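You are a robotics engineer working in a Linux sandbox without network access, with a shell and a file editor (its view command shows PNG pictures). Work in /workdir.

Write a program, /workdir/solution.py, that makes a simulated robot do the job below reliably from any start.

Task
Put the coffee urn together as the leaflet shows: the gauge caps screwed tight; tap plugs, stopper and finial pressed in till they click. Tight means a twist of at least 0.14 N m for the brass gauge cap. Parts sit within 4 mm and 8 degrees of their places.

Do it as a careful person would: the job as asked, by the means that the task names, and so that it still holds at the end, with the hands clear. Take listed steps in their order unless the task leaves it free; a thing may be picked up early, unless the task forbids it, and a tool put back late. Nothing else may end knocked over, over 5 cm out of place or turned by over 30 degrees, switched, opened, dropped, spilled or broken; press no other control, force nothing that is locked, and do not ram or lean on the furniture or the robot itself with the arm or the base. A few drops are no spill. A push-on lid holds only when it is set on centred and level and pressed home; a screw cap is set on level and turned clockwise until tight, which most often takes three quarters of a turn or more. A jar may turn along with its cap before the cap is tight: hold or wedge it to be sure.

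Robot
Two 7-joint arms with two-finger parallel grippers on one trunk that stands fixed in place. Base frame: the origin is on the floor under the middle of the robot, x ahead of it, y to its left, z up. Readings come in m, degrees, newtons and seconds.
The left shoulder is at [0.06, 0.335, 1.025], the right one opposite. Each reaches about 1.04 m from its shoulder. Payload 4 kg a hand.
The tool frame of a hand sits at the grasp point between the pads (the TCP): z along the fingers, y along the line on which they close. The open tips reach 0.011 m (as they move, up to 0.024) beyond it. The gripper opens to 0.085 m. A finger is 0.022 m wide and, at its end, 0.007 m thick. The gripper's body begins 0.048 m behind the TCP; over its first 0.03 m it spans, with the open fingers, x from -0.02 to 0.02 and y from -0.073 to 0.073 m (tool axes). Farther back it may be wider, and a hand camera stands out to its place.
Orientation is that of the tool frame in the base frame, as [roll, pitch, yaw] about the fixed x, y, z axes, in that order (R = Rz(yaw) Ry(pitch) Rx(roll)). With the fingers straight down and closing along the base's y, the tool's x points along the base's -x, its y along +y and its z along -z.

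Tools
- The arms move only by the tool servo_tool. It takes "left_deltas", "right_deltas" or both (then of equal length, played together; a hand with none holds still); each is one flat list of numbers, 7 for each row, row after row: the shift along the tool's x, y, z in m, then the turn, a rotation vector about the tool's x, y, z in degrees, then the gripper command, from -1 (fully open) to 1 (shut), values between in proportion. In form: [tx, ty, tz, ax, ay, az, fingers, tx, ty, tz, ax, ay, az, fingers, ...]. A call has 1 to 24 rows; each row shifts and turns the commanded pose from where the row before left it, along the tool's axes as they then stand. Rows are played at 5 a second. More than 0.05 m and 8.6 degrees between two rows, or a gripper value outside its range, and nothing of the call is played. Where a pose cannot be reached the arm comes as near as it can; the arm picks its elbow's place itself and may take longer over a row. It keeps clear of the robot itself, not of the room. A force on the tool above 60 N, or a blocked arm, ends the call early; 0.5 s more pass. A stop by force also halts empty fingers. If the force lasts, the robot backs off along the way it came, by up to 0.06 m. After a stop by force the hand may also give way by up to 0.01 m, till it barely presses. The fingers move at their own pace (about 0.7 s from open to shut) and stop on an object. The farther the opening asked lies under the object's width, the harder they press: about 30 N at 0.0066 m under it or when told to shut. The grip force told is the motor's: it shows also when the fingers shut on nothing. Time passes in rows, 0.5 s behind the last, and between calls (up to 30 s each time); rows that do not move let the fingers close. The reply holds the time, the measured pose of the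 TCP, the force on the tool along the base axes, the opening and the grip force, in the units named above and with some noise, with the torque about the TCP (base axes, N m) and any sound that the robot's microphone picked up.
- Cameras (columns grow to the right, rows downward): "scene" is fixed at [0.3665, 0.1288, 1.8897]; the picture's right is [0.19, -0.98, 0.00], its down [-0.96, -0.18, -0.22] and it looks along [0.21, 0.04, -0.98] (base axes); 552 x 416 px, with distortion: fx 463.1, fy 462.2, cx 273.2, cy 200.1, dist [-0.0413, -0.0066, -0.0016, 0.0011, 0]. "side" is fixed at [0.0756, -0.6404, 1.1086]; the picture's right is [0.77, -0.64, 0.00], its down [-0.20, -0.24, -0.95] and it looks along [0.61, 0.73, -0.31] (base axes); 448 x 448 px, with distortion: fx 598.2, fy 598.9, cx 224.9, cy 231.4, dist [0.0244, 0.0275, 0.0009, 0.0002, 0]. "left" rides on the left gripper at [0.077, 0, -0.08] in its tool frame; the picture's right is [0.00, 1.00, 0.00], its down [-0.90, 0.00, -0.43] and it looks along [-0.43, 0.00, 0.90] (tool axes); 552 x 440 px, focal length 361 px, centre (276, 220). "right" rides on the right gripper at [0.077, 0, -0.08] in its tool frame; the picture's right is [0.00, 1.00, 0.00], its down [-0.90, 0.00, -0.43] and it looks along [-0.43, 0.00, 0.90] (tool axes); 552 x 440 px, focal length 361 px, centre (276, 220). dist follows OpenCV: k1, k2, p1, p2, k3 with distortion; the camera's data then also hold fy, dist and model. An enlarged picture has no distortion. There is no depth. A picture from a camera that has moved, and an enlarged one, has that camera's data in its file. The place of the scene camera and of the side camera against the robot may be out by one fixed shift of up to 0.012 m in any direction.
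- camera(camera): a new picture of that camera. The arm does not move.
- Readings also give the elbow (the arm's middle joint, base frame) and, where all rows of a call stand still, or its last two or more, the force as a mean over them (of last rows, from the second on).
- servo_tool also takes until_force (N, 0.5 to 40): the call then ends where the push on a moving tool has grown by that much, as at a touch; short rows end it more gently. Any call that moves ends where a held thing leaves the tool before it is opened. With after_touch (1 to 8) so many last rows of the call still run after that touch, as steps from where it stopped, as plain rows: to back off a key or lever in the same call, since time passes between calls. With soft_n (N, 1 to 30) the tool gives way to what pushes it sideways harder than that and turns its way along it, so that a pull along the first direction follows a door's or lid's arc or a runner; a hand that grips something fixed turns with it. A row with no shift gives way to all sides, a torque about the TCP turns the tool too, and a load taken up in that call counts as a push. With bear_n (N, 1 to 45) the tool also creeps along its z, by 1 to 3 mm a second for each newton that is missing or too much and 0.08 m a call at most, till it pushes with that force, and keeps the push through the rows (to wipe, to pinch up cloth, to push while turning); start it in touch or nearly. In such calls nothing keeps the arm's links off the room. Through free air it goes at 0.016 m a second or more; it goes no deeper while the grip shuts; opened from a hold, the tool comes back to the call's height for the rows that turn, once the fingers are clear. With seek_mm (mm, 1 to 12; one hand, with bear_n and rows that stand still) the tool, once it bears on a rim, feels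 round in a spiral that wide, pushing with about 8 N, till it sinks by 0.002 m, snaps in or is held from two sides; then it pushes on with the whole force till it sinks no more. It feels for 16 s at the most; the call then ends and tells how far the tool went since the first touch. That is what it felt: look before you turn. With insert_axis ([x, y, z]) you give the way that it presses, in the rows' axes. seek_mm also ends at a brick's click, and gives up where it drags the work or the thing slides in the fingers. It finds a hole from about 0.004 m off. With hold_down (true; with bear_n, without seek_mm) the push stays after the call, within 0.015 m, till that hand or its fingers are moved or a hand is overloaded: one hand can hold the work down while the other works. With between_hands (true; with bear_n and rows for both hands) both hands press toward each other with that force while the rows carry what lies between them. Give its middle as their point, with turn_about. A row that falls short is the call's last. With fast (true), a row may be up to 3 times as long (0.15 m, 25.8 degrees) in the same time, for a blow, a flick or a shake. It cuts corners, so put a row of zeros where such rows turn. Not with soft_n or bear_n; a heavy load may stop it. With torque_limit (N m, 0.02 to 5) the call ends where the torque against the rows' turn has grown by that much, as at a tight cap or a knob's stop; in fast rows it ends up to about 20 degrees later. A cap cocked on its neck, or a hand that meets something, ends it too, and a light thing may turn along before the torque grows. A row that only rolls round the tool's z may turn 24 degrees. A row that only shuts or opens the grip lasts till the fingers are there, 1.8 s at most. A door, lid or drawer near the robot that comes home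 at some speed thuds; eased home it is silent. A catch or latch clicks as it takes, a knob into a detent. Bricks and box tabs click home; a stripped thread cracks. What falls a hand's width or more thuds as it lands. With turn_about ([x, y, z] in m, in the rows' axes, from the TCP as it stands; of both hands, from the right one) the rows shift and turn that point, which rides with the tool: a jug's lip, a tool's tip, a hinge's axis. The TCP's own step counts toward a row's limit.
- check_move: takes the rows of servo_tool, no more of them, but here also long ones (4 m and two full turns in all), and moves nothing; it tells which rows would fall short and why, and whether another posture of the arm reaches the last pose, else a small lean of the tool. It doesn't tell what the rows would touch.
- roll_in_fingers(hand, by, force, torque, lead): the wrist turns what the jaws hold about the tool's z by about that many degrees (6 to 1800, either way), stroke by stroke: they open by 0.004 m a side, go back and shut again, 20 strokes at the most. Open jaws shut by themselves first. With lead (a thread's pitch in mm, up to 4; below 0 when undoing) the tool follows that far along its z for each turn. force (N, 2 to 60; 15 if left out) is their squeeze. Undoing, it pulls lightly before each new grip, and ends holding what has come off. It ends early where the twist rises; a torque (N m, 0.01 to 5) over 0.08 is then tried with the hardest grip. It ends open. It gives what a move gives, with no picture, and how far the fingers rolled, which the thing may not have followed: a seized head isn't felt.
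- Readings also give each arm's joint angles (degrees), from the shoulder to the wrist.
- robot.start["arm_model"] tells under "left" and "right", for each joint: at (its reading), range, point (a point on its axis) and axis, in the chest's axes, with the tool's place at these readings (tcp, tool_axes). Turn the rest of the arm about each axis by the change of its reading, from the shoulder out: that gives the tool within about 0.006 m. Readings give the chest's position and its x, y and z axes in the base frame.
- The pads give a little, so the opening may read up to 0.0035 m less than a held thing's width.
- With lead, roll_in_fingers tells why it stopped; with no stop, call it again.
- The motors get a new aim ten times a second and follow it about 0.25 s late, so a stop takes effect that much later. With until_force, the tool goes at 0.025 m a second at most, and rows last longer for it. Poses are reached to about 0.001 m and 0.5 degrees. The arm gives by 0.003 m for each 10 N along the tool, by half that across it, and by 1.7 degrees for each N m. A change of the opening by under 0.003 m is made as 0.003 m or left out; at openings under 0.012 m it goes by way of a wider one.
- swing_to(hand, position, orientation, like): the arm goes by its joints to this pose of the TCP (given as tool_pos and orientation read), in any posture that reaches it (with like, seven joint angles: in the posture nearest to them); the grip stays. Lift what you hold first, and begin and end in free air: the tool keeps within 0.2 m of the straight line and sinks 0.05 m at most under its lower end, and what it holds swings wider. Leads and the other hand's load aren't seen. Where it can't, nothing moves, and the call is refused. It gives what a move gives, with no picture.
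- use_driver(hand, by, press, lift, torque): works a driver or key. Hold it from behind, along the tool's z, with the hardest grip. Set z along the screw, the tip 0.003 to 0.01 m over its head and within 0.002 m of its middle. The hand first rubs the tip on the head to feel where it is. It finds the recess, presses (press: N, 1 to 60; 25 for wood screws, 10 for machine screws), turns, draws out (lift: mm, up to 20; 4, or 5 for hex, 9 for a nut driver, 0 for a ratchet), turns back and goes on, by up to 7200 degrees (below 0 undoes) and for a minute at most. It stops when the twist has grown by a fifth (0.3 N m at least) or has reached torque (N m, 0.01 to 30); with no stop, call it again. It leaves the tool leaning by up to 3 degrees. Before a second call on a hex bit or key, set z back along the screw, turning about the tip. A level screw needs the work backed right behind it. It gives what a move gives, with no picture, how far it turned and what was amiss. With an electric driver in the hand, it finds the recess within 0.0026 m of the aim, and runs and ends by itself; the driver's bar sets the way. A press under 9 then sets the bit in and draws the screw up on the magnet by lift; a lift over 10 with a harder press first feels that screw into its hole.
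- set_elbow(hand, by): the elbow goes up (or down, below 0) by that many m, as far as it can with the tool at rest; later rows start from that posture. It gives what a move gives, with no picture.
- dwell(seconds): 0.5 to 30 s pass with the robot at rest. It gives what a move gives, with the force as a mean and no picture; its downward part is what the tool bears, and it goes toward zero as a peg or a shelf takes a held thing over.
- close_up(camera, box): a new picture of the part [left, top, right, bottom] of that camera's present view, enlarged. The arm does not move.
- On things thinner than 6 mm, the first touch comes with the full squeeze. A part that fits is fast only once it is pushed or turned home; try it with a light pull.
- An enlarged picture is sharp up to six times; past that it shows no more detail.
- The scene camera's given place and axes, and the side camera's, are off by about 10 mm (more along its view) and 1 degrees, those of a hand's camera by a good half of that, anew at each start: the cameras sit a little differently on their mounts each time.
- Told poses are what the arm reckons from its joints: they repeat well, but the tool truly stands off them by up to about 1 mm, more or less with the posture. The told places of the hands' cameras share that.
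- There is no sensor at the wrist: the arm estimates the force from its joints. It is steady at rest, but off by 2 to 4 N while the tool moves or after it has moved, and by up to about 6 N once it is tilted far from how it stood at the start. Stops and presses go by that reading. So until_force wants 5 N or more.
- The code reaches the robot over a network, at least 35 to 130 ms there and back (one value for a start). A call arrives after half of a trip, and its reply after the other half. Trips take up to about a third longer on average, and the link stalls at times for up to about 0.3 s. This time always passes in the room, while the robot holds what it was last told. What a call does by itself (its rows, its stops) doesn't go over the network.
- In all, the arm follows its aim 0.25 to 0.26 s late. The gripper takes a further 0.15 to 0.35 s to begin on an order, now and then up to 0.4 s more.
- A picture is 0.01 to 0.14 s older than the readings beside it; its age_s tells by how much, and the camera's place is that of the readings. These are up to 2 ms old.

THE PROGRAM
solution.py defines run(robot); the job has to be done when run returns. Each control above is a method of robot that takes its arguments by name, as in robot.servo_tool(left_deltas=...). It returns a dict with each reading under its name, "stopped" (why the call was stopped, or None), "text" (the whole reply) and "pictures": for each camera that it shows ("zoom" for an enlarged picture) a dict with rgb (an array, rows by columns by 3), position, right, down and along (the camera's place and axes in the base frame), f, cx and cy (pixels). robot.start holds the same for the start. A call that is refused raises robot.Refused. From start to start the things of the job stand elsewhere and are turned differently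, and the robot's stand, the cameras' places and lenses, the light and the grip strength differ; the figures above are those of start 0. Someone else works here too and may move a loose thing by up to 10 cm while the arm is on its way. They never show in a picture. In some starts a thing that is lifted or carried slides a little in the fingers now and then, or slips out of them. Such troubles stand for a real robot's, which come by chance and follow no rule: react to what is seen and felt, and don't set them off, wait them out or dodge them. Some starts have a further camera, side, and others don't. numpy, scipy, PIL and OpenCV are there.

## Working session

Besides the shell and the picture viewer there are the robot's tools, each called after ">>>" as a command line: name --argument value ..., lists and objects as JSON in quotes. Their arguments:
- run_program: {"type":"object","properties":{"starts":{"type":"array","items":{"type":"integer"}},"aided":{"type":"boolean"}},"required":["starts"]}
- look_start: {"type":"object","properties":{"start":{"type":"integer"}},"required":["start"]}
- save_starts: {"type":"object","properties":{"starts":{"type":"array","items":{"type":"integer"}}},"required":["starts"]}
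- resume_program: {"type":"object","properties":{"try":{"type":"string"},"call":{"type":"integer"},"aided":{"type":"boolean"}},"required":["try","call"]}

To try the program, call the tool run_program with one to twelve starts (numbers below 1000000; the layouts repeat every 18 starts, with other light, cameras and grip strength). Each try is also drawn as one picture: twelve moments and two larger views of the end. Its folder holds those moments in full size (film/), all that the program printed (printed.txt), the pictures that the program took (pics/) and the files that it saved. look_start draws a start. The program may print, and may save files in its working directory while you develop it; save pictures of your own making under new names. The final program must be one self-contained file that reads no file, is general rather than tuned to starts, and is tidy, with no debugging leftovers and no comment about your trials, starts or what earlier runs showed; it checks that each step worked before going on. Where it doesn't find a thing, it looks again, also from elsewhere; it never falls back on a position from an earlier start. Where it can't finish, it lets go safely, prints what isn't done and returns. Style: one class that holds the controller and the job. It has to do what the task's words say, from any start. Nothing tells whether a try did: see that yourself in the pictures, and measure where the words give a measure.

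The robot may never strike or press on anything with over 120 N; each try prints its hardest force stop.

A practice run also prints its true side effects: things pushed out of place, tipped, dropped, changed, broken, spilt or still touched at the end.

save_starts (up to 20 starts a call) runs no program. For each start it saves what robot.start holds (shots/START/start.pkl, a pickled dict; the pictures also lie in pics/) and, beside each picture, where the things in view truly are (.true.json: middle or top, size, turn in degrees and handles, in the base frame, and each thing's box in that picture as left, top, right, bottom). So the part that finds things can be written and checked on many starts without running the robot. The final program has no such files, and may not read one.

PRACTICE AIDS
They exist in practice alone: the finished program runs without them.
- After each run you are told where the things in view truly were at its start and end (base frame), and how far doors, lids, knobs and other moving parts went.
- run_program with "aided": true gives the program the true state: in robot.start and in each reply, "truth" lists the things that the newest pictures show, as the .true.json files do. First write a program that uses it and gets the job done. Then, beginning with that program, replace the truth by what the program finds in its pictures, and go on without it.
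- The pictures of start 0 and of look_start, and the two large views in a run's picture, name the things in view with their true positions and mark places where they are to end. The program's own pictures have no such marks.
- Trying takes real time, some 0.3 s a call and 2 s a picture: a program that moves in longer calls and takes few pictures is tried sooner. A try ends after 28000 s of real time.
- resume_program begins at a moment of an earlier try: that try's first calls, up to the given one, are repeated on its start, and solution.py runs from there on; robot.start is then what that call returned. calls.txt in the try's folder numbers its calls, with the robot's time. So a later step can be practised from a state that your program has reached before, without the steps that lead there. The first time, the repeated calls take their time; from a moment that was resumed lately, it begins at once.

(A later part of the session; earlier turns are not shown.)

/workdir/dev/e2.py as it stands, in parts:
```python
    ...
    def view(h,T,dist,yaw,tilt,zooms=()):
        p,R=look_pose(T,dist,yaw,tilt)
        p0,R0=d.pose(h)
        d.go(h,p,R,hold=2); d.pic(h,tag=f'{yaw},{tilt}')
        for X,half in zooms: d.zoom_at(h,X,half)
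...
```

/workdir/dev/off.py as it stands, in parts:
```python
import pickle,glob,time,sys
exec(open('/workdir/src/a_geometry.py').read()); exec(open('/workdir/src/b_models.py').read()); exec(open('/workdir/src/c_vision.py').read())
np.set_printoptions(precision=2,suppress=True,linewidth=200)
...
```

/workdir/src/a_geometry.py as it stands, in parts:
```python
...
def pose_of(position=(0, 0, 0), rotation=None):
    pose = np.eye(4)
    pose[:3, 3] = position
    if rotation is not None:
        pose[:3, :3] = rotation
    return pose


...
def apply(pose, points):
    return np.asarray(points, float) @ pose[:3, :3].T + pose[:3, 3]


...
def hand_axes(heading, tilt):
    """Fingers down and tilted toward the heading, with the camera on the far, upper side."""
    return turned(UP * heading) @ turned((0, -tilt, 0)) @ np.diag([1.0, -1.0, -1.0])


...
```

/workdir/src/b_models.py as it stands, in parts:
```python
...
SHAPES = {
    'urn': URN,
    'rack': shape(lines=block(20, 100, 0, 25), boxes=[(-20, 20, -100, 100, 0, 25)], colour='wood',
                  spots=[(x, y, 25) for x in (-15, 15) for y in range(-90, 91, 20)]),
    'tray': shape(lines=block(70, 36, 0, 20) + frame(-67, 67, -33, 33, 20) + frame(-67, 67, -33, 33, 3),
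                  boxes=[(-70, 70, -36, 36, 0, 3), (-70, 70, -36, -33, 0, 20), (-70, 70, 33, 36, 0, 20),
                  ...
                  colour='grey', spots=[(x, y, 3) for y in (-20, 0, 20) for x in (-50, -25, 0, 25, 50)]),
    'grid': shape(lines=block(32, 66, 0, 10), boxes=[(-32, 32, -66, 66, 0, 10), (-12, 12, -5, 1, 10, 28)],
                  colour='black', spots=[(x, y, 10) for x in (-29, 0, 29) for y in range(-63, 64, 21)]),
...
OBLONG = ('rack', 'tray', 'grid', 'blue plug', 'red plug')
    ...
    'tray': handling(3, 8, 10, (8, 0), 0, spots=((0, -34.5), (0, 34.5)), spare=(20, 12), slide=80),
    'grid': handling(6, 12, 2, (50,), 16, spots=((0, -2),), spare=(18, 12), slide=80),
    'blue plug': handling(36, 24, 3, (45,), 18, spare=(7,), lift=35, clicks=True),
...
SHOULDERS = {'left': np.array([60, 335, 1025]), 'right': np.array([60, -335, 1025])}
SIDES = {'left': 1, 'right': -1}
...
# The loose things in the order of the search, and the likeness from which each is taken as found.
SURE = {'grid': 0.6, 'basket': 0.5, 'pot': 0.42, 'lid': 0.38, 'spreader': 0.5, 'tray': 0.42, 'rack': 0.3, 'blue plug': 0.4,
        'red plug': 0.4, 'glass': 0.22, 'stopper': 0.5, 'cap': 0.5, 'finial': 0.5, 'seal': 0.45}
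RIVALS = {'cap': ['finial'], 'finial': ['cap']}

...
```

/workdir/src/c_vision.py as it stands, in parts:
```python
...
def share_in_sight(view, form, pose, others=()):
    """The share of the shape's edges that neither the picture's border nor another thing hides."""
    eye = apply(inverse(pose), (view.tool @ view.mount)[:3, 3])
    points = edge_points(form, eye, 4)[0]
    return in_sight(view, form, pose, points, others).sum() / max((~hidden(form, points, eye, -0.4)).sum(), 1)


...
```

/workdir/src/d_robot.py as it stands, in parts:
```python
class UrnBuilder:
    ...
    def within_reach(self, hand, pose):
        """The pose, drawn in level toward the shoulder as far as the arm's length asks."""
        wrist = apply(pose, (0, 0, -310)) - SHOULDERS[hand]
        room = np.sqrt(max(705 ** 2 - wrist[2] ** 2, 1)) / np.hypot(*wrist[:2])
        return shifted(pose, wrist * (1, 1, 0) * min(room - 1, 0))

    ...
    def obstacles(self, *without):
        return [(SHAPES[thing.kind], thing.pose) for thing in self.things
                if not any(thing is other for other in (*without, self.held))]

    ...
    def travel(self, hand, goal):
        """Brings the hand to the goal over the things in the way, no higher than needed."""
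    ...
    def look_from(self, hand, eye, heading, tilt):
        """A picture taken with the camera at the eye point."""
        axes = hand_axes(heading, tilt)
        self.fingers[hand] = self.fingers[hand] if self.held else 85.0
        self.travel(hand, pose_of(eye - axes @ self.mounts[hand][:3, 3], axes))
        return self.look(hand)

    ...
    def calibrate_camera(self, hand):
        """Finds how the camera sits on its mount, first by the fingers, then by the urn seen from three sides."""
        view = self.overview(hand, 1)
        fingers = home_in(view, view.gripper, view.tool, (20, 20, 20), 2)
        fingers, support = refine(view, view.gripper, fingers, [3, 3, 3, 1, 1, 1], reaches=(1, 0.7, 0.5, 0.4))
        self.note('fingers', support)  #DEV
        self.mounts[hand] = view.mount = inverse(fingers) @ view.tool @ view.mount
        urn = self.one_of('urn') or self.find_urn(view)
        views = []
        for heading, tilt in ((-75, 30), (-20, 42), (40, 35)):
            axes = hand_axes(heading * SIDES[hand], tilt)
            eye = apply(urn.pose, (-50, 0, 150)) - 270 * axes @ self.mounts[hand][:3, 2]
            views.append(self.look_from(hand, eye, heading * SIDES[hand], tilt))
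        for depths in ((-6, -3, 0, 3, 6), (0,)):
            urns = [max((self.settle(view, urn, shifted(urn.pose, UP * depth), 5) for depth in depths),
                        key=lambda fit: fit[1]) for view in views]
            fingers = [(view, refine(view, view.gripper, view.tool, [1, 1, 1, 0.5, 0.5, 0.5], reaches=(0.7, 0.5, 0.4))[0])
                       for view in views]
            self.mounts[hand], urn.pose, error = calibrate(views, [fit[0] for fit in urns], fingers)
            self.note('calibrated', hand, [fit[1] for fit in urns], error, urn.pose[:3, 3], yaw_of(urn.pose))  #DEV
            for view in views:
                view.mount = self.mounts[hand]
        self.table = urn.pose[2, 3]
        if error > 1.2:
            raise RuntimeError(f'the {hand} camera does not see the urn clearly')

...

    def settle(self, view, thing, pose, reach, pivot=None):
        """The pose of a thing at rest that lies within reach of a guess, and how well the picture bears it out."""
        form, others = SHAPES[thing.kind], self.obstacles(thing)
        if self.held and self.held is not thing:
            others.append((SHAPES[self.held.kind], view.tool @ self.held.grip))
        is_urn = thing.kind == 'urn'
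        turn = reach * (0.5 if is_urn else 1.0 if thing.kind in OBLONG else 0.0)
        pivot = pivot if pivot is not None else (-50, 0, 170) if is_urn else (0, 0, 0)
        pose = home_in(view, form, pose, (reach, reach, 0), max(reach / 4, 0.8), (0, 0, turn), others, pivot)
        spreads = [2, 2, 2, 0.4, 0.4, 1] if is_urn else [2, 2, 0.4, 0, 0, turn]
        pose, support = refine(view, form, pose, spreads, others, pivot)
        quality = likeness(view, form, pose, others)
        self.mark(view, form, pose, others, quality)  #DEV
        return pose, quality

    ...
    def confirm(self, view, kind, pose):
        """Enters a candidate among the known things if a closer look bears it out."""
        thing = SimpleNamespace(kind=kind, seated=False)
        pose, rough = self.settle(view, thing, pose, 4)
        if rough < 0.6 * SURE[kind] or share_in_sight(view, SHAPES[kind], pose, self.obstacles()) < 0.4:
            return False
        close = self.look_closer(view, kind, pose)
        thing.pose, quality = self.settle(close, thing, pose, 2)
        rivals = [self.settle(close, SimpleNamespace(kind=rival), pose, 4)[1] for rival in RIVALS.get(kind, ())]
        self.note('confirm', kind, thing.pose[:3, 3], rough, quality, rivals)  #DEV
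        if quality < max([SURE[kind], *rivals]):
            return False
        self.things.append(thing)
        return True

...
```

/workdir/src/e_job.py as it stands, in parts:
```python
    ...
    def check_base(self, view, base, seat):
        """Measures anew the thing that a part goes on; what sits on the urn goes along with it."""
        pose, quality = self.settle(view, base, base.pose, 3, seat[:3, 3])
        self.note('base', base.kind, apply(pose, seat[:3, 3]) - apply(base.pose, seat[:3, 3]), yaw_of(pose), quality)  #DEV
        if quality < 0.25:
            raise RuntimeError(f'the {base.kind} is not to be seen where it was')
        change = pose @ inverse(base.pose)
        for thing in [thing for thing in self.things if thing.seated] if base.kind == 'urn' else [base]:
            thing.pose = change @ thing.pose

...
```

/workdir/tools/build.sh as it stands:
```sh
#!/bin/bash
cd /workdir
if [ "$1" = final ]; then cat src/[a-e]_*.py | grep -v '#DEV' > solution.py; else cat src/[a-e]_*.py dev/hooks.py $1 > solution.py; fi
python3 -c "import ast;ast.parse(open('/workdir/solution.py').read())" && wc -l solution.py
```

>>> run_program --starts '[0]' --aided true

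```text
start 0: the program ran to its end; ended at 67 s after 43 calls; force stops 0; side effects: none; picture: runs/019_start0/film.png
truly, at the start (base frame, m): inner coffee pot middle [0.769, 0.288, 0.78], turned -90.0 degrees; brass filter basket middle [0.785, 0.478, 0.75], turned -98.0 degrees; water spreader middle [0.597, 0.505, 0.733], turned -81.0 degrees; domed urn lid middle [0.835, -0.137, 0.765], turned -102.0 degrees; urn drip tray middle [0.545, 0.327, 0.73], turned -81.0 degrees; black drip grid middle [0.65, 0.311, 0.734], turned -90.0 degrees; gauge glass middle [0.648, -0.075, 0.777], turned -95.0 degrees; orange gauge seal middle [0.552, -0.048, 0.724], turned -111.0 degrees; gauge glass middle [0.645, -0.122, 0.777], turned -95.0 degrees; orange gauge seal middle [0.546, -0.117, 0.724], turned -94.0 degrees; brass finial middle [0.718, -0.119, 0.738], turned -112.0 degrees; brass gauge cap middle [0.536, -0.157, 0.734], turned -94.0 degrees; blue tap plug middle [0.641, -0.172, 0.748], turned -95.0 degrees; brass gauge cap middle [0.52, -0.212, 0.734], turned -87.0 degrees; red tap plug middle [0.636, -0.228, 0.748], turned -95.0 degrees; black filler stopper middle [0.549, -0.276, 0.734], turned -121.0 degrees
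truly, at the end (base frame, m): inner coffee pot middle [0.769, 0.288, 0.78], turned -90.0 degrees; brass filter basket middle [0.785, 0.478, 0.75], turned -98.0 degrees; water spreader middle [0.597, 0.505, 0.733], turned -81.0 degrees; domed urn lid middle [0.835, -0.137, 0.765], turned -102.0 degrees; urn drip tray middle [0.545, 0.327, 0.73], turned -81.0 degrees; black drip grid middle [0.65, 0.311, 0.734], turned -90.0 degrees; gauge glass middle [0.648, -0.075, 0.777], turned -95.0 degrees; orange gauge seal middle [0.552, -0.048, 0.724], turned -111.0 degrees; gauge glass middle [0.645, -0.122, 0.777], turned -95.0 degrees; orange gauge seal middle [0.546, -0.117, 0.724], turned -94.0 degrees; brass finial middle [0.718, -0.119, 0.738], turned -112.0 degrees; brass gauge cap middle [0.536, -0.157, 0.734], turned -94.0 degrees; blue tap plug middle [0.641, -0.172, 0.748], turned -95.0 degrees; brass gauge cap middle [0.52, -0.212, 0.734], turned -87.0 degrees; red tap plug middle [0.636, -0.228, 0.748], turned -95.0 degrees; black filler stopper middle [0.549, -0.276, 0.734], turned -121.0 degrees
Traceback (most recent call last):
RuntimeError: the right arm cannot reach its goal
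spent {'servo_tool': (11, 10), 'swing_to': (4, 7), 'check_move': (10, 4), 'camera': (8, 5), 'close_up': (10, 7)} 50 cpu 18
```

```bash
cd /workdir && grep -v '   pic' runs/019_start0/out.txt | cut -c1-520 | tail -n +6 | grep -v '^  File\|^    '
```

```text
   fingers 0.98
   urn [717.7 107.6 719.8] 0.68
#9 t=27 l [645.6 159.3 1032.4] e[-0.4 1.4 -0.6][0.0 -0.2 -0.3] F[-0.5 0.9 -2.4] w=85.3 g=0.1 j=[-24,46,-59,67,15,66,53] 
#12 t=30 l [583.7 130.6 1019.7] e[0.3 -0.4 1.3][0.1 0.2 0.1] F[1.5 2.4 -2.9] w=85.3 g=0.0 j=[13,14,-10,112,16,13,-16] 
#15 t=33 l [619.7 59.7 1027.3] e[-0.1 0.1 -0.5][0.2 -0.1 -0.0] F[-0.6 0.5 -0.1] w=85.3 g=0.0 j=[57,41,32,65,15,69,-78] 
   calibrated left (0.69 0.68 0.69) 0.49 [716.1 108.7 719.7] -0.65
   calibrated left (0.69 0.68 0.69) 0.27 [716.0 109.0 719.7] -0.33
#18 t=38 l [567.9 379.4 1103.7] e[-0.0 -1.3 -0.2][-0.3 -0.1 0.0] F[1.2 -0.1 -0.9] w=85.3 g=0.1 j=[-5,7,4,96,-7,47,12] 
   confirm grid [649.7 310.0 718.9] 0.90 0.87 ()
   confirm basket [785.3 476.3 719.7] 0.74 0.67 ()
   confirm pot [768.9 285.4 719.2] 0.53 0.57 ()
   confirm spreader [597.6 504.9 720.2] 0.65 0.51 ()
   confirm tray [541.8 325.9 720.4] 0.56 0.40 ()
   confirm tray [543.4 329.5 719.8] 0.41 0.23 ()
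   confirm tray [539.8 327.4 719.7] 0.40 0.22 ()
   confirm tray [549.8 222.9 719.7] 0.27 0.20 ()
   confirm tray [491.8 109.8 719.7] 0.34 0.19 ()
   confirm tray [542.8 318.9 719.7] 0.41 0.20 ()
#31 t=55 r [593.1 109.0 1112.7] e[0.4 -0.9 0.2][-0.3 0.2 -0.3] F[-1.2 1.0 2.7] w=85.3 g=0.0 j=[42,41,-20,44,38,80,-57] 
   fingers 0.69
#34 t=58 r [652.4 61.9 1032.6] e[0.3 0.2 -0.2][0.3 -0.4 0.1] F[-1.1 -0.6 1.3] w=85.3 g=0.0 j=[4,53,-56,51,25,66,34] 
#37 t=61 r [587.9 82.2 1019.1] e[-0.3 0.2 0.2][0.0 0.2 0.3] F[-1.3 0.9 2.4] w=85.3 g=0.0 j=[49,28,5,90,32,27,-49] 
   check right hand would fall short: row 2 (row 2: joint 4 at its end (1 is at the shoulder); short by 0.04 m and 0.0 degrees; no clear posture reaches the last pose from here; it does with the tool turned by [19.0, -16.0, 17.0] degrees about the base axes)
#40 t=62 r [588.7 82.0 1121.4] e[0.8 -0.2 1.4][-0.1 -0.0 0.0] F[-1.3 0.0 3.2] w=85.3 g=0.1 j=[45,24,-1,77,25,43,-38] 
#41 t=66 rswing [469.8 -270.0 1120.2] e[-0.2 0.0 0.2][0.0 0.0 0.0] F[0.0 0.4 2.5] w=85.3 g=0.0 j=[6,-3,-6,101,5,58,-13] 
   check right hand would fall short: row 2 (row 2: joint 4 at its end (1 is at the shoulder); short by 0.039 m and 0.0 degrees; no clear posture reaches the last pose from here; it does with the tool turned by [19.0, -16.0, 17.0] degrees about the base axes)
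#43 t=67 rswing [470.0 -269.7 1119.9] e[0.0 0.3 -0.1][-0.1 0.1 -0.0] F[0.0 0.4 2.2] w=85.3 g=0.1 j=[6,-3,-6,101,5,58,-13] 
Traceback (most recent call last):
RuntimeError: the right arm cannot reach its goal

spent {'servo_tool': (11, 10), 'swing_to': (4, 7), 'check_move': (10, 4), 'camera': (8, 5), 'close_up': (10, 7)} 50 cpu 18
```

```bash
cd /workdir && python3 tools/pv.py start0 4 9 c=2 s=1.5 n=1
```

```text
(no output)
```

View /workdir/v/a.png

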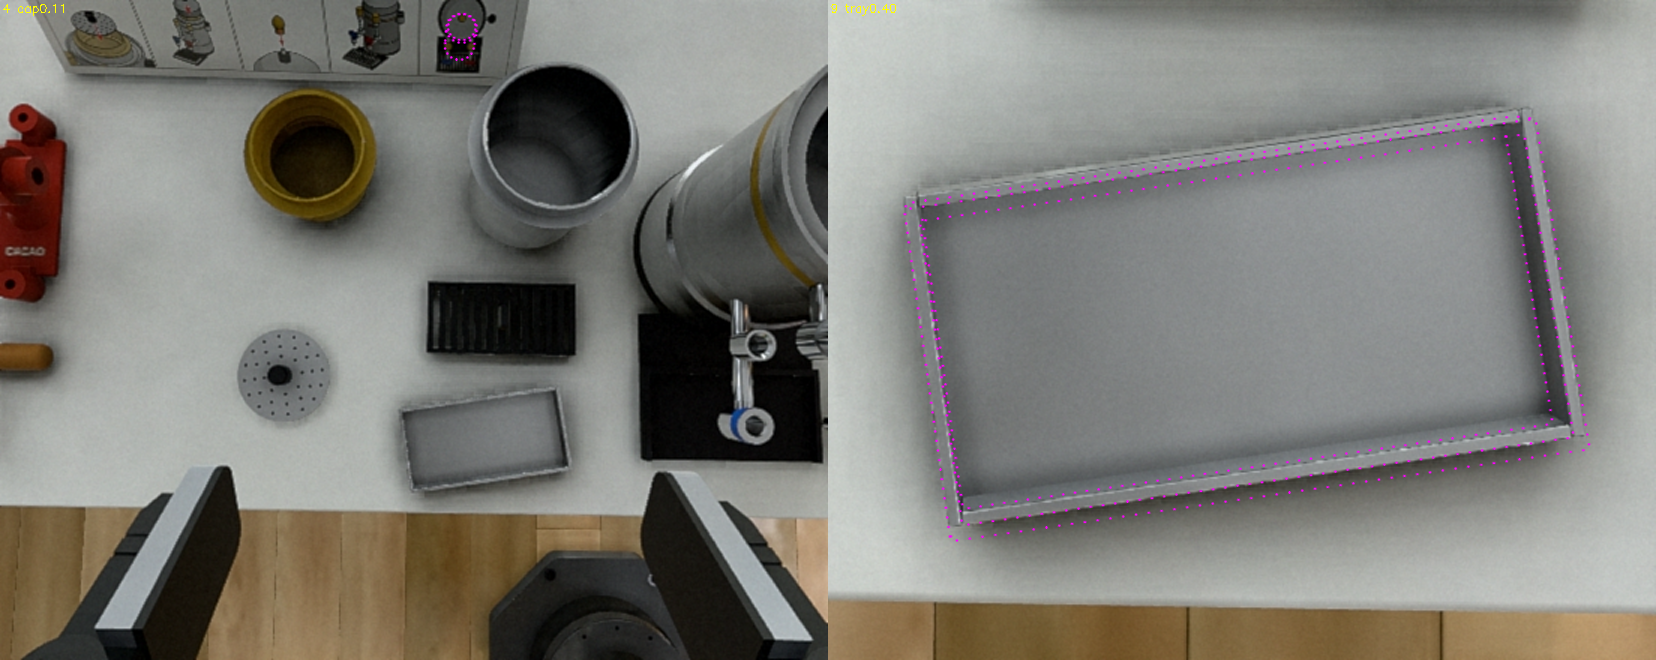

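```bash
cd /workdir && python3 - <<'E'
s=open('src/d_robot.py').read()
s=s.replace("""        for heading, tilt in ((-75, 30), (-20, 42), (40, 35)):
            axes = hand_axes(heading * SIDES[hand], tilt)
            eye = apply(urn.pose, (-50, 0, 150)) - 270 * axes @ self.mounts[hand][:3, 2]
            views.append(self.look_from(hand, eye, heading * SIDES[hand], tilt))
""","""        middle = apply(urn.pose, (-50, 0, 150))
        bearing = np.degrees(np.arctan2(*(middle - SHOULDERS[hand])[1::-1]))
        for aside, tilt in ((-55, 35), (0, 42), (50, 38)):
            heading = bearing + aside * SIDES[hand]
            eye = middle - 270 * hand_axes(heading, tilt) @ self.mounts[hand][:3, 2]
            views.append(self.look_from(hand, eye, heading, tilt))
""")
s=s.replace("self.travel(hand, pose_of(eye - axes @ self.mounts[hand][:3, 3], axes))","self.travel(hand, self.within_reach(hand, pose_of(eye - axes @ self.mounts[hand][:3, 3], axes)))")
s=s.replace("thing.pose, quality = self.settle(close, thing, pose, 2)","thing.pose, quality = self.settle(close, thing, pose, 4.5)")
s=s.replace("max(reach / 4, 0.8), (0, 0, turn)","max(reach / 5, 0.8), (0, 0, turn)")
s=s.replace("1.0 if thing.kind in OBLONG","0.7 if thing.kind in OBLONG")
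open('src/d_robot.py','w').write(s)
E
cat > tools/o.sh <<'E'
#!/bin/bash
# o.sh run-suffix [grep -v pattern]: the run's log without the joint angles
R=$(ls -d /workdir/runs/*$1 | tail -1); grep -v '^  File\|^    ' $R/out.txt | sed 's/ j=\[[^]]*\]//; s/ g=0\.[0-9]//; s/ w=85\..//; s/-0\.0/0/g; s/\b0\.0\b/0/g' | awk '/^   pic/{printf "%s", " p"$2; next} {printf "\n%s", $0} END{print ""}' | cut -c1-${W:-260}
E
chmod +x tools/o.sh; tools/build.sh
```

```text
1160 solution.py
```

>>> run_program --starts '[0]' --aided true

```text
start 0: the program ran to its end; ended at 124 s after 90 calls; force stops 0; side effects: urn grid is still touched; picture: runs/020_start0/film.png
truly, at the start (base frame, m): inner coffee pot middle [0.769, 0.288, 0.78], turned -90.0 degrees; brass filter basket middle [0.785, 0.478, 0.75], turned -98.0 degrees; water spreader middle [0.597, 0.505, 0.733], turned -81.0 degrees; domed urn lid middle [0.835, -0.137, 0.765], turned -102.0 degrees; urn drip tray middle [0.545, 0.327, 0.73], turned -81.0 degrees; black drip grid middle [0.65, 0.311, 0.734], turned -90.0 degrees; gauge glass middle [0.648, -0.075, 0.777], turned -95.0 degrees; orange gauge seal middle [0.552, -0.048, 0.724], turned -111.0 degrees; gauge glass middle [0.645, -0.122, 0.777], turned -95.0 degrees; orange gauge seal middle [0.546, -0.117, 0.724], turned -94.0 degrees; brass finial middle [0.718, -0.119, 0.738], turned -112.0 degrees; brass gauge cap middle [0.536, -0.157, 0.734], turned -94.0 degrees; blue tap plug middle [0.641, -0.172, 0.748], turned -95.0 degrees; brass gauge cap middle [0.52, -0.212, 0.734], turned -87.0 degrees; red tap plug middle [0.636, -0.228, 0.748], turned -95.0 degrees; black filler stopper middle [0.549, -0.276, 0.734], turned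 -121.0 degrees
truly, at the end (base frame, m): inner coffee pot middle [0.769, 0.288, 0.78], turned -90.0 degrees; brass filter basket middle [0.785, 0.478, 0.75], turned -98.0 degrees; water spreader middle [0.597, 0.505, 0.733], turned -81.0 degrees; domed urn lid middle [0.835, -0.137, 0.765], turned -102.0 degrees; urn drip tray middle [0.567, 0.11, 0.734], turned -90.0 degrees; black drip grid middle [0.65, 0.309, 0.772], turned -91.0 degrees; gauge glass middle [0.648, -0.075, 0.777], turned -95.0 degrees; orange gauge seal middle [0.552, -0.048, 0.724], turned -111.0 degrees; gauge glass middle [0.645, -0.122, 0.777], turned -95.0 degrees; orange gauge seal middle [0.546, -0.117, 0.724], turned -94.0 degrees; brass finial middle [0.718, -0.119, 0.738], turned -112.0 degrees; brass gauge cap middle [0.536, -0.157, 0.734], turned -94.0 degrees; blue tap plug middle [0.641, -0.172, 0.748], turned -95.0 degrees; brass gauge cap middle [0.52, -0.212, 0.734], turned -87.0 degrees; red tap plug middle [0.636, -0.228, 0.748], turned -95.0 degrees; black filler stopper middle [0.549, -0.276, 0.734], turned -121.0 degrees
grid: there is no room to put the grid in as it is held
Traceback (most recent call last):
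RuntimeError: there is no room to put the grid in as it is held
spent {'servo_tool': (32, 34), 'swing_to': (3, 7), 'check_move': (15, 6), 'camera': (19, 11), 'close_up': (20, 12), 'dwell': (1, 1)} 99 cpu 30
```

```bash
cd /workdir && tools/o.sh start0 | tail -n +11 | grep -v '^#.* r '
```

```text
#15 t=33 l [604.9 65.0 1023.5] e[0.4 -0.1 -0.8][0.5 -0.1 -0.1] F[0 0 -1.8]  p3
   calibrated left (0.68 0.68 0.69) 0.32 [716.0 108.8 719.7] -0.66
   calibrated left (0.68 0.68 0.69) 0.21 [715.9 109.2 719.5] -0.23
#18 t=39 l [566.2 380.9 1102.7] e[-1.6 0.4 -1.1][-0.2 -0.1 0.1] F[2.2 0.3 -1.2]  p4 p5
   confirm grid [648.0 310.6 718.4] 0.89 0.88 () p6
   confirm basket [783.3 477.2 718.5] 0.72 0.67 () p7
   confirm pot [767.5 286.3 718.3] 0.51 0.58 () p8
   confirm spreader [595.6 505.3 719.9] 0.67 0.51 () p9
   confirm tray [542.9 326.7 719.8] 0.57 0.47 ()
   fingers 0.67
   calibrated right (0.68 0.68 0.69) 0.22 [716.9 110.4 718.8] 0.01
   calibrated right (0.68 0.68 0.69) 0.28 [716.8 110.4 718.8] 0.01
   confirm lid [835.4 -135.1 718.9] 0.44 0.48 () p16
   confirm rack [640.7 -147.5 718.5] 0.54 0.51 () p17
   confirm blue plug [641.5 -170.1 725.5] 0.55 0.42 () p18
   confirm red plug [637.1 -225.6 725.5] 0.55 0.43 () p19
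   confirm glass [644.9 -120.7 723.5] 0.17 0.27 () p20
   confirm glass [648.6 -73.7 723.4] 0.15 0.28 () p21
   confirm stopper [549.8 -274.4 718.6] 0.74 0.55 () p22
   confirm cap [521.2 -209.6 718.7] 0.75 0.48 (0.48) p23
   confirm cap [536.4 -155.1 718.7] 0.76 0.50 (0.49) p24
   confirm cap [716.4 -117.8 718.7] 0.44 0.31 (0.66) p25
   confirm finial [535.5 -156.2 718.8] 0.79 0.50 (0.50) p26
   confirm finial [519.6 -210.6 718.8] 0.74 0.48 (0.48) p27
   confirm finial [718.6 -116.1 718.8] 0.63 0.68 (0.31) p28
   confirm seal [552.5 -45.4 718.8] 0.51 0.81 () p29
   confirm seal [546.1 -115.0 718.8] 0.59 0.84 ()
#56 t=77 rswing [470.1 -270.6 1120.1] e[0.1 -0.6 0.1][0 0 -0.1] F[0.1 1.0 0.9] 
#58 t=78 l [567.7 380.8 1103.0] e[-0.1 0.3 -0.1][-0.2 -0.1 0.1] F[0.2 0.2 -2.5]  p30 ptray
#61 t=83 l [508.8 321.0 791.8] e[-0.1 0.5 -0.1][0.3 0.1 -0.3] F[-0.2 0.1 -1.8] w=23.1  p31
   before [1.4 -0.6 0] 0.64 | true-est [0.7 0.8 0.3] tilt 0
#63 t=84 l [509.7 320.3 776.7] e[-0.6 0.3 -0.2][-0.3 0 0.1] F[-0.6 0.1 -0.1] w=23.1 
#64 t=86 l [510.9 319.6 751.5] e[0.6 -0.4 -0.4][0.2 0.1 0] F[0.1 -0.8 -0.2] w=23.1 
#65 t=88 l [510.8 319.7 752.0]  F[0.4 -0.1 -0.7] w=2.7 g=25.2 
#66 t=90 l [510.0 320.3 792.3] e[-0.3 0.3 0.4][-0.1 0.1 0.3] F[-0.2 -1.4 -1.3] w=2.7 g=24.8  p32
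   grip (0.57 0.53) [0.5 0 -0.9] [-0.1 -0.2 -0.2] | true-est [1.0 0.5 0.3] tilt 0
   place 3.49 -90.00
#69 t=95 l [452.0 109.2 759.2] e[-0.3 0 -1.0][0.2 -0.2 -0.3] F[0 -1.3 -1.4] w=2.7 g=25.1  p33
   grip (0.64 0.64) [0 0 0] [-0.5 0.3 0.1] | true-est [1.3 0.7 0.2] tilt 0
   base urn [-3.0 -0.7 0.3] 1.06 0.91
#71 t=97 l [449.1 106.9 761.0] e[0 0.3 0.7][0 0.3 0.1] F[0.3 0.1 -1.9] w=2.7 g=25.0 
#72 t=101 l [529.1 107.7 760.6] e[0 -0.4 0.3][0.1 -0.2 0.1] F[-1.9 0.8 -0.5] w=2.7 g=24.8  p34
   grip (0.61 0.61) [0.5 -0.3 0.2] [-0.2 -0.3 -0.2] | true-est [1.3 1.0 0.3] tilt 0
   base urn [2.2 -0.7 0] -0.36 0.68
#74 t=103 l [531.1 108.7 757.0] e[-0.3 0.2 0.1][-0.3 0.2 0] F[-1.0 0.1 -2.7] w=2.7 g=25.5 
#75 t=104 l [530.8 108.7 756.2] e[-0.6 0.2 2.8][-0.2 -0.1 0] F[-3.8 0.6 3.3] w=2.7 g=25.5 
   height 1.30 | true-est [1.5 0.8 -0.3] tilt 0
#76 t=106 l [530.8 108.7 756.3]  F[0.4 -1.2 -0.6] w=15.0 
#77 t=109 l [452.2 108.9 777.6] e[1.4 -0.3 -2.7][0 0 -0.1] F[-0.8 -0.7 -0.7] w=15.0  p35
   seated tray [0.6 0.3 -0.7] 0.62 | true-est [0.3 0.6 1.7] tilt 0 at [-150.0 0 14.0] z [4.0 24.0] yaw -90.0
#81 t=114 l [567.1 379.7 1104.7] e[-0.7 -0.8 1.6][0.3 -0.2 0.1] F[-0.7 0.8 -2.0]  p36 pgrid
#84 t=118 l [633.8 308.2 794.0] e[-0.7 -0.6 -0.4][0.1 0.1 0] F[0 -0.5 -3.0] w=24.1  p37
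   before [1.5 -1.9 0.3] 0.74 | true-est [0.4 2.2 1.3] tilt 0
#86 t=119 l [636.3 307.3 780.0] e[0.2 0.4 0.3][-0.3 0 0.1] F[0.5 1.0 -2.3] w=24.1 
#87 t=121 l [636.8 306.5 755.5] e[0.7 -0.4 0.8][0.1 -0.1 0.1] F[0.6 0.6 0.4] w=24.5 
#88 t=122 l [635.8 306.3 755.8]  F[-1.1 1.1 0.8] w=6.1 g=28.5 
#89 t=124 l [636.4 307.5 794.0] e[0.3 0.6 -0.7][0.1 -0.1 0] F[0.5 0.2 -2.4] w=6.1 g=28.6  p38
   grip (0.36 0.45) [2.7 -0.1 -2.4] [-0.1 8.3 -0.1] | true-est [-3.9 -0.3 3.4] tilt 0
grid: there is no room to put the grid in as it is held
Traceback (most recent call last):
RuntimeError: there is no room to put the grid in as it is held

spent {'servo_tool': (32, 34), 'swing_to': (3, 7), 'check_move': (15, 6), 'camera': (19, 11), 'close_up': (20, 12), 'dwell': (1, 1)} 99 cpu 30
```

```bash
cd /workdir && python3 tools/pv.py start0 23 26 33 34 35 37 38 19 20 c=3 s=1
```

```text
(no output)
```

View /workdir/v/a.png

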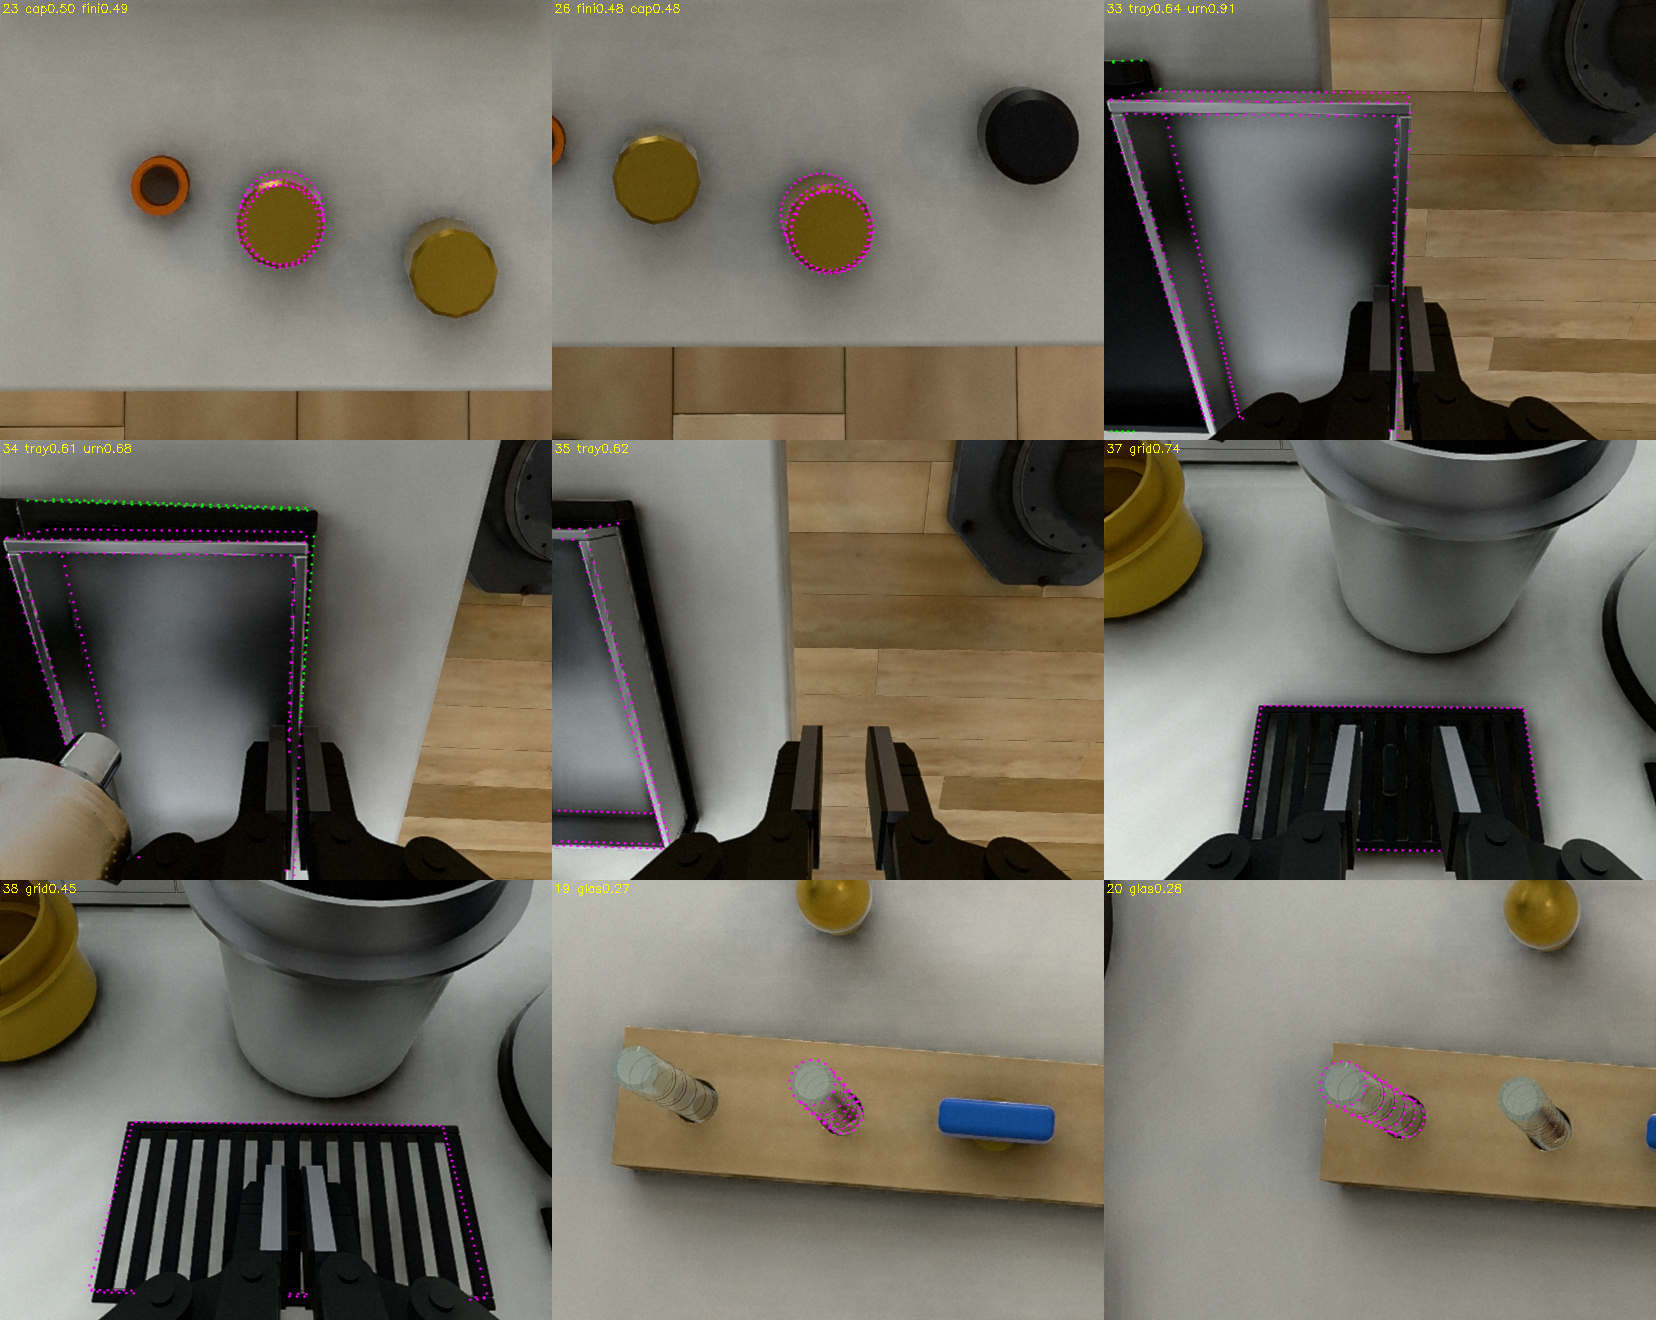

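```bash
cd /workdir && python3 - <<'E'
s=open('src/b_models.py').read()
s=s.replace("(-12, 12, -5, 1, 10, 28)","(-12, 12, -3, 3, 10, 28)").replace("16, spots=((0, -2),), spare","16, spare")
s=s.replace("RIVALS = {'cap': ['finial'], 'finial': ['cap']}","RIVALS = {'cap': [('finial', -0.15)], 'finial': [('cap', 0.15)]}")
s=s.replace("'stopper': 0.5, 'cap': 0.5,","'stopper': 0.45, 'cap': 0.4,").replace("'spreader': 0.5, 'tray': 0.42","'spreader': 0.42, 'tray': 0.38").replace("'blue plug': 0.4,","'blue plug': 0.33,").replace("'red plug': 0.4, 'glass': 0.22","'red plug': 0.33, 'glass': 0.18")
open('src/b_models.py','w').write(s)
s=open('src/d_robot.py').read()
s=s.replace("rivals = [self.settle(close, SimpleNamespace(kind=rival), pose, 4)[1] for rival in RIVALS.get(kind, ())]","rivals = [self.settle(close, SimpleNamespace(kind=rival), pose, 4)[1] + lead for rival, lead in RIVALS.get(kind, ())]")
s=s.replace("reach * (0.5 if is_urn else","reach * (0.4 * (reach > 3) if is_urn else").replace("[2, 2, 2, 0.4, 0.4, 1] if is_urn","[2, 2, 1, 0.3, 0.3, 0.5] if is_urn")
open('src/d_robot.py','w').write(s)
s=open('src/e_job.py').read()
s=s.replace("""        pose, quality = self.settle(view, base, base.pose, 3, seat[:3, 3])
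""","""        self.note('share', share_in_sight(view, SHAPES[base.kind], base.pose, self.in_front_of(view, base)))  #DEV
        if share_in_sight(view, SHAPES[base.kind], base.pose, self.in_front_of(view, base)) < 0.1:
            return
        pose, quality = self.settle(view, base, base.pose, 3, seat[:3, 3])
""")
open('src/e_job.py','w').write(s)
s=open('src/d_robot.py').read()
s=s.replace("""        form, others = SHAPES[thing.kind], self.obstacles(thing)
        if self.held and self.held is not thing:
            others.append((SHAPES[self.held.kind], view.tool @ self.held.grip))
""","""        form, others = SHAPES[thing.kind], self.in_front_of(view, thing)
""")
s=s.replace("""    def settle(self""","""    def in_front_of(self, view, thing):
        \"\"\"All that may hide a thing in the view.\"\"\"
        return self.obstacles(thing) + ([(SHAPES[self.held.kind], view.tool @ self.held.grip)] if self.held else [])

    def settle(self""")
open('src/d_robot.py','w').write(s)
E
tools/build.sh
```

```text
1165 solution.py
```

>>> run_program --starts '[0]' --aided true

```text
start 0: the program ran to its end; ended at 358 s after 238 calls; force stops 0; side effects: none; picture: runs/021_start0/film.png
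truly, at the start (base frame, m): inner coffee pot middle [0.769, 0.288, 0.78], turned -90.0 degrees; brass filter basket middle [0.785, 0.478, 0.75], turned -98.0 degrees; water spreader middle [0.597, 0.505, 0.733], turned -81.0 degrees; domed urn lid middle [0.835, -0.137, 0.765], turned -102.0 degrees; urn drip tray middle [0.545, 0.327, 0.73], turned -81.0 degrees; black drip grid middle [0.65, 0.311, 0.734], turned -90.0 degrees; gauge glass middle [0.648, -0.075, 0.777], turned -95.0 degrees; orange gauge seal middle [0.552, -0.048, 0.724], turned -111.0 degrees; gauge glass middle [0.645, -0.122, 0.777], turned -95.0 degrees; orange gauge seal middle [0.546, -0.117, 0.724], turned -94.0 degrees; brass finial middle [0.718, -0.119, 0.738], turned -112.0 degrees; brass gauge cap middle [0.536, -0.157, 0.734], turned -94.0 degrees; blue tap plug middle [0.641, -0.172, 0.748], turned -95.0 degrees; brass gauge cap middle [0.52, -0.212, 0.734], turned -87.0 degrees; red tap plug middle [0.636, -0.228, 0.748], turned -95.0 degrees; black filler stopper middle [0.549, -0.276, 0.734], turned -121.0 degrees
truly, at the end (base frame, m): inner coffee pot middle [0.769, 0.288, 0.78], turned -90.0 degrees; brass filter basket middle [0.785, 0.478, 0.75], turned -98.0 degrees; water spreader middle [0.597, 0.505, 0.733], turned -81.0 degrees; domed urn lid middle [0.835, -0.137, 0.765], turned -102.0 degrees; urn drip tray middle [0.566, 0.109, 0.734], turned -90.0 degrees; black drip grid middle [0.567, 0.109, 0.742], turned -90.0 degrees; gauge glass middle [0.648, -0.075, 0.777], turned -95.0 degrees; orange gauge seal middle [0.552, -0.048, 0.724], turned -111.0 degrees; gauge glass middle [0.645, -0.122, 0.777], turned -95.0 degrees; orange gauge seal middle [0.546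, -0.117, 0.724], turned -94.0 degrees; brass finial middle [0.718, -0.119, 0.738], turned -112.0 degrees; brass gauge cap middle [0.536, -0.157, 0.734], turned -94.0 degrees; blue tap plug middle [0.567, 0.15, 0.831], turned -90.0 degrees; brass gauge cap middle [0.52, -0.212, 0.734], turned -87.0 degrees; red tap plug middle [0.636, -0.228, 0.748], turned -95.0 degrees; black filler stopper middle [0.549, -0.276, 0.734], turned -121.0 degrees
blue plug: the right hand did not get where it should: out of reach
blue plug: the blue plug is not to be seen
blue plug: the blue plug is not to be seen
Traceback (most recent call last):
RuntimeError: the blue plug is not to be seen
spent {'servo_tool': (97, 88), 'swing_to': (26, 35), 'check_move': (43, 9), 'camera': (51, 26), 'close_up': (19, 10), 'dwell': (2, 1)} 215 cpu 45
```

```bash
cd /workdir && tools/o.sh start0 | sed -n '/pgrid/,/did not get/p'; grep -B6 'did not get' runs/021_start0/out.txt | grep -o 'j=.*' | cut -c1-400
```

```text
#79 t=113 l [566.8 381.3 1102.8] e[-1.1 0.8 -0.3][-0.2 -0.1 0.1] F[0.3 1.9 -1.6]  p35 pgrid
#82 t=117 l [634.8 310.3 794.2] e[-0.9 -0.1 -0.2][0 0.2 0.1] F[-0.6 1.6 -1.9] w=24.1  p36
   before [0.5 -1.4 0.3] 0.74 | true-est [0.3 2.2 1.2] tilt 0
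#84 t=118 l [636.8 308.9 780.0] e[0.6 0 0.2][0.1 -0.3 0.1] F[1.9 0.9 -2.6] w=24.1 
#85 t=120 l [636.3 309.0 755.6] e[0.1 0.1 0.8][-0.1 0.2 -0.3] F[0.8 1.7 -1.9] w=24.1 
#86 t=122 l [636.4 308.9 756.0]  F[1.6 2.0 0.8] w=6.1 g=28.2 
#87 t=124 l [635.6 309.4 793.5] e[-0.6 0.5 -1.3][0 -0.1 0.1] F[1.8 1.5 -2.2] w=6.1 g=28.3  p37
   grip (0.95 0.95) [-0.1 0 1.7] [0.1 0.3 -0.3] | true-est [0.9 1.7 -1.4] tilt 0
   place 11.34 90.00
#90 t=130 l [472.2 108.9 781.9] e[-0.1 0.2 -1.6][0.2 0.4 -0.2] F[2.0 1.6 -3.3] w=6.1 g=28.8  p38
   grip (0.90 0.91) [0.2 0.1 0.1] [0.1 0 0] | true-est [1.2 1.0 -0.8] tilt 1
   share 0.96
   base tray [-0.3 -0.6 -0.3] -90.16 0.74
#92 t=132 l [471.4 108.3 783.7] e[-0.4 0 0.6][0.2 -0.2 0.1] F[0.9 2.6 -2.1] w=6.1 g=28.6 
#93 t=136 l [552.0 108.6 783.1] e[0.2 0.6 0][-0.1 -0.3 0.2] F[-0.9 1.6 -1.6] w=6.1 g=28.7  p39
   grip (0.55 0.54) [0.3 0 0.1] [-0.1 -0.4 0] | true-est [1.0 1.5 -0.3] tilt 1
   share 0.02
#95 t=138 l [551.7 107.6 780.8] e[-0.1 -0.4 0.7][-0.3 0.2 -0.4] F[1.3 2.4 -4.7] w=6.1 g=28.5 
#96 t=139 l [551.4 107.6 769.8] e[-0.4 -0.4 -0.3][0.2 0.3 0.1] F[-0.2 0.4 -1.3] w=6.1 g=28.4 
#97 t=140 l [552.5 107.9 763.7] e[0.7 -0.1 3.1][0.1 -0.3 0.1] F[0 2.3 3.8] w=6.1 g=28.6 
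   height 1.68 | true-est [0.6 1.1 -0.8] tilt 0
#98 t=142 l [552.5 107.9 763.8]  F[1.3 1.2 -1.7] w=18.0 
#99 t=145 l [472.7 109.0 784.9] e[0.2 0.8 -2.9][0 0 0] F[0.5 1.8 -2.9] w=18.0  p40
   seated grid [0.5 2.2 -0.1] 0.23 | true-est [1.0 -1.0 1.0] tilt 0 at [-150.0 -1.0 22.0] z [8.0 36.0] yaw -90.0
#102 t=150 l [472.7 109.4 1120.2] e[-0.1 0.4 0.2][0 -0.1 -0.1] F[1.2 0.3 -4.2] w=18.0 
#103 t=156 lswing [469.7 409.6 1119.8] e[-0.3 -0.4 -0.2][0.2 -0.1 0.2] F[0.3 -0.9 -1.2] w=18.0 
#105 t=158 r [571.5 -165.9 1102.5] e[-0.2 0.1 -0.3][0.2 0.3 -0.1] F[-0.7 0.7 1.0]  p41 pblue
#108 t=163 r [631.8 -171.2 824.3] e[1.7 -1.6 0.5][-0.2 -0.2 0] F[-0.9 2.2 2.3] w=42.8  p42
   before [-1.0 -1.1 0] 0.40 | true-est [0.4 -0.5 1.2] tilt 0
#110 t=164 r [629.6 -170.7 809.0] e[0.5 0.1 0.2][-0.2 -0.1 -0.1] F[-1.3 2.4 3.3] w=42.8 
#111 t=166 r [629.0 -170.9 774.1] e[-0.1 -0.1 0.3][0.3 0 0.4] F[-1.5 3.0 3.0] w=42.8 
#112 t=168 r [628.9 -170.7 774.1]  F[-1.3 2.7 3.0] w=36.0 g=30.0 
#113 t=170 r [628.7 -170.3 823.5] e[-0.4 0.5 -0.3][-0.2 -0.1 -0.1] F[-1.2 1.6 2.0] w=36.0 g=29.7  p43
   grip (0.57 0.57) [0.1 -0.7 -0.1] [-0.5 0.4 0.1] | true-est [0.4 -0.4 1.9] tilt 0
   place 1.60 0.00
#116 t=176 r [556.8 147.3 898.6] e[1.3 -0.8 0.3][0 0 -0.2] F[-1.4 2.0 2.1] w=36.0 g=29.2  p44
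   grip (0.41 0.44) [-0.4 0 0.4] [0 0.6 0] | true-est [0.3 -0.4 1.4] tilt 1
   share 0.43
   base urn [-0.9 1.5 -0.3] 0.09 0.65
#118 t=178 r [554.1 150.1 880.0] e[-0.4 0.4 0.5][0.3 0.2 -0.2] F[-1.2 2.0 2.9] w=36.0 g=30.0  p45
   grip (0.39 0.39) [0.3 -0.1 -0.3] [-0.2 -0.3 0] | true-est [0.6 -0.3 1.2] tilt 1
   share 0.25
   base urn [-0.1 -0.2 0.1] 0.07 0.61
#120 t=180 r [554.8 149.4 876.6] e[0.5 0 -0.3][-0.1 -0.1 0.2] F[-1.7 2.3 2.8] w=36.0 g=29.9 
#121 t=181 r [554.1 149.3 869.3] e[-0.2 -0.1 2.4][-0.1 -0.3 0.1] F[-1.6 1.7 6.3] w=36.0 g=30.0 
#122 t=183 r [554.0 149.5 861.4] e[-0.3 0.1 6.0][0 -0.1 0] F[-1.3 3.0 3.9] w=36.0 g=29.5 ["stopped in row 3 (right hand): the force on the tool changed by as much as was asked; the commanded pose now lies on the row's line,as far along as t"]
   height 4.51 | true-est [0.7 0.4 1.8] tilt 1
#123 t=185 r [554.3 149.7 856.7] e[0 0.3 13.8][0 -0.5 -0.1] F[-5.8 -1.9 20.7] w=36.0 g=29.5 ['heard: snap']
#124 t=186 r [554.2 149.7 856.7]  F[-0.6 2.5 3.1] w=42.8 
#125 t=188 r [555.1 149.0 885.1] e[0.9 -0.7 -13.6][-0.1 0.4 -0.1] F[-1.7 2.2 2.4] w=42.8 
blue plug: the right hand did not get where it should: out of reach
j=[69,50,16,85,54,33,-104] 
j=[70,50,17,85,54,32,-105] ["stopped in row 3 (right hand): the force on the tool changed by as much as was asked; the commanded pose now lies on the row's line,as far along as t"]
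j=[70,51,18,85,54,32,-106] ['heard: snap']
j=[70,51,18,85,54,32,-106] 
j=[69,48,16,84,52,35,-101] 
```

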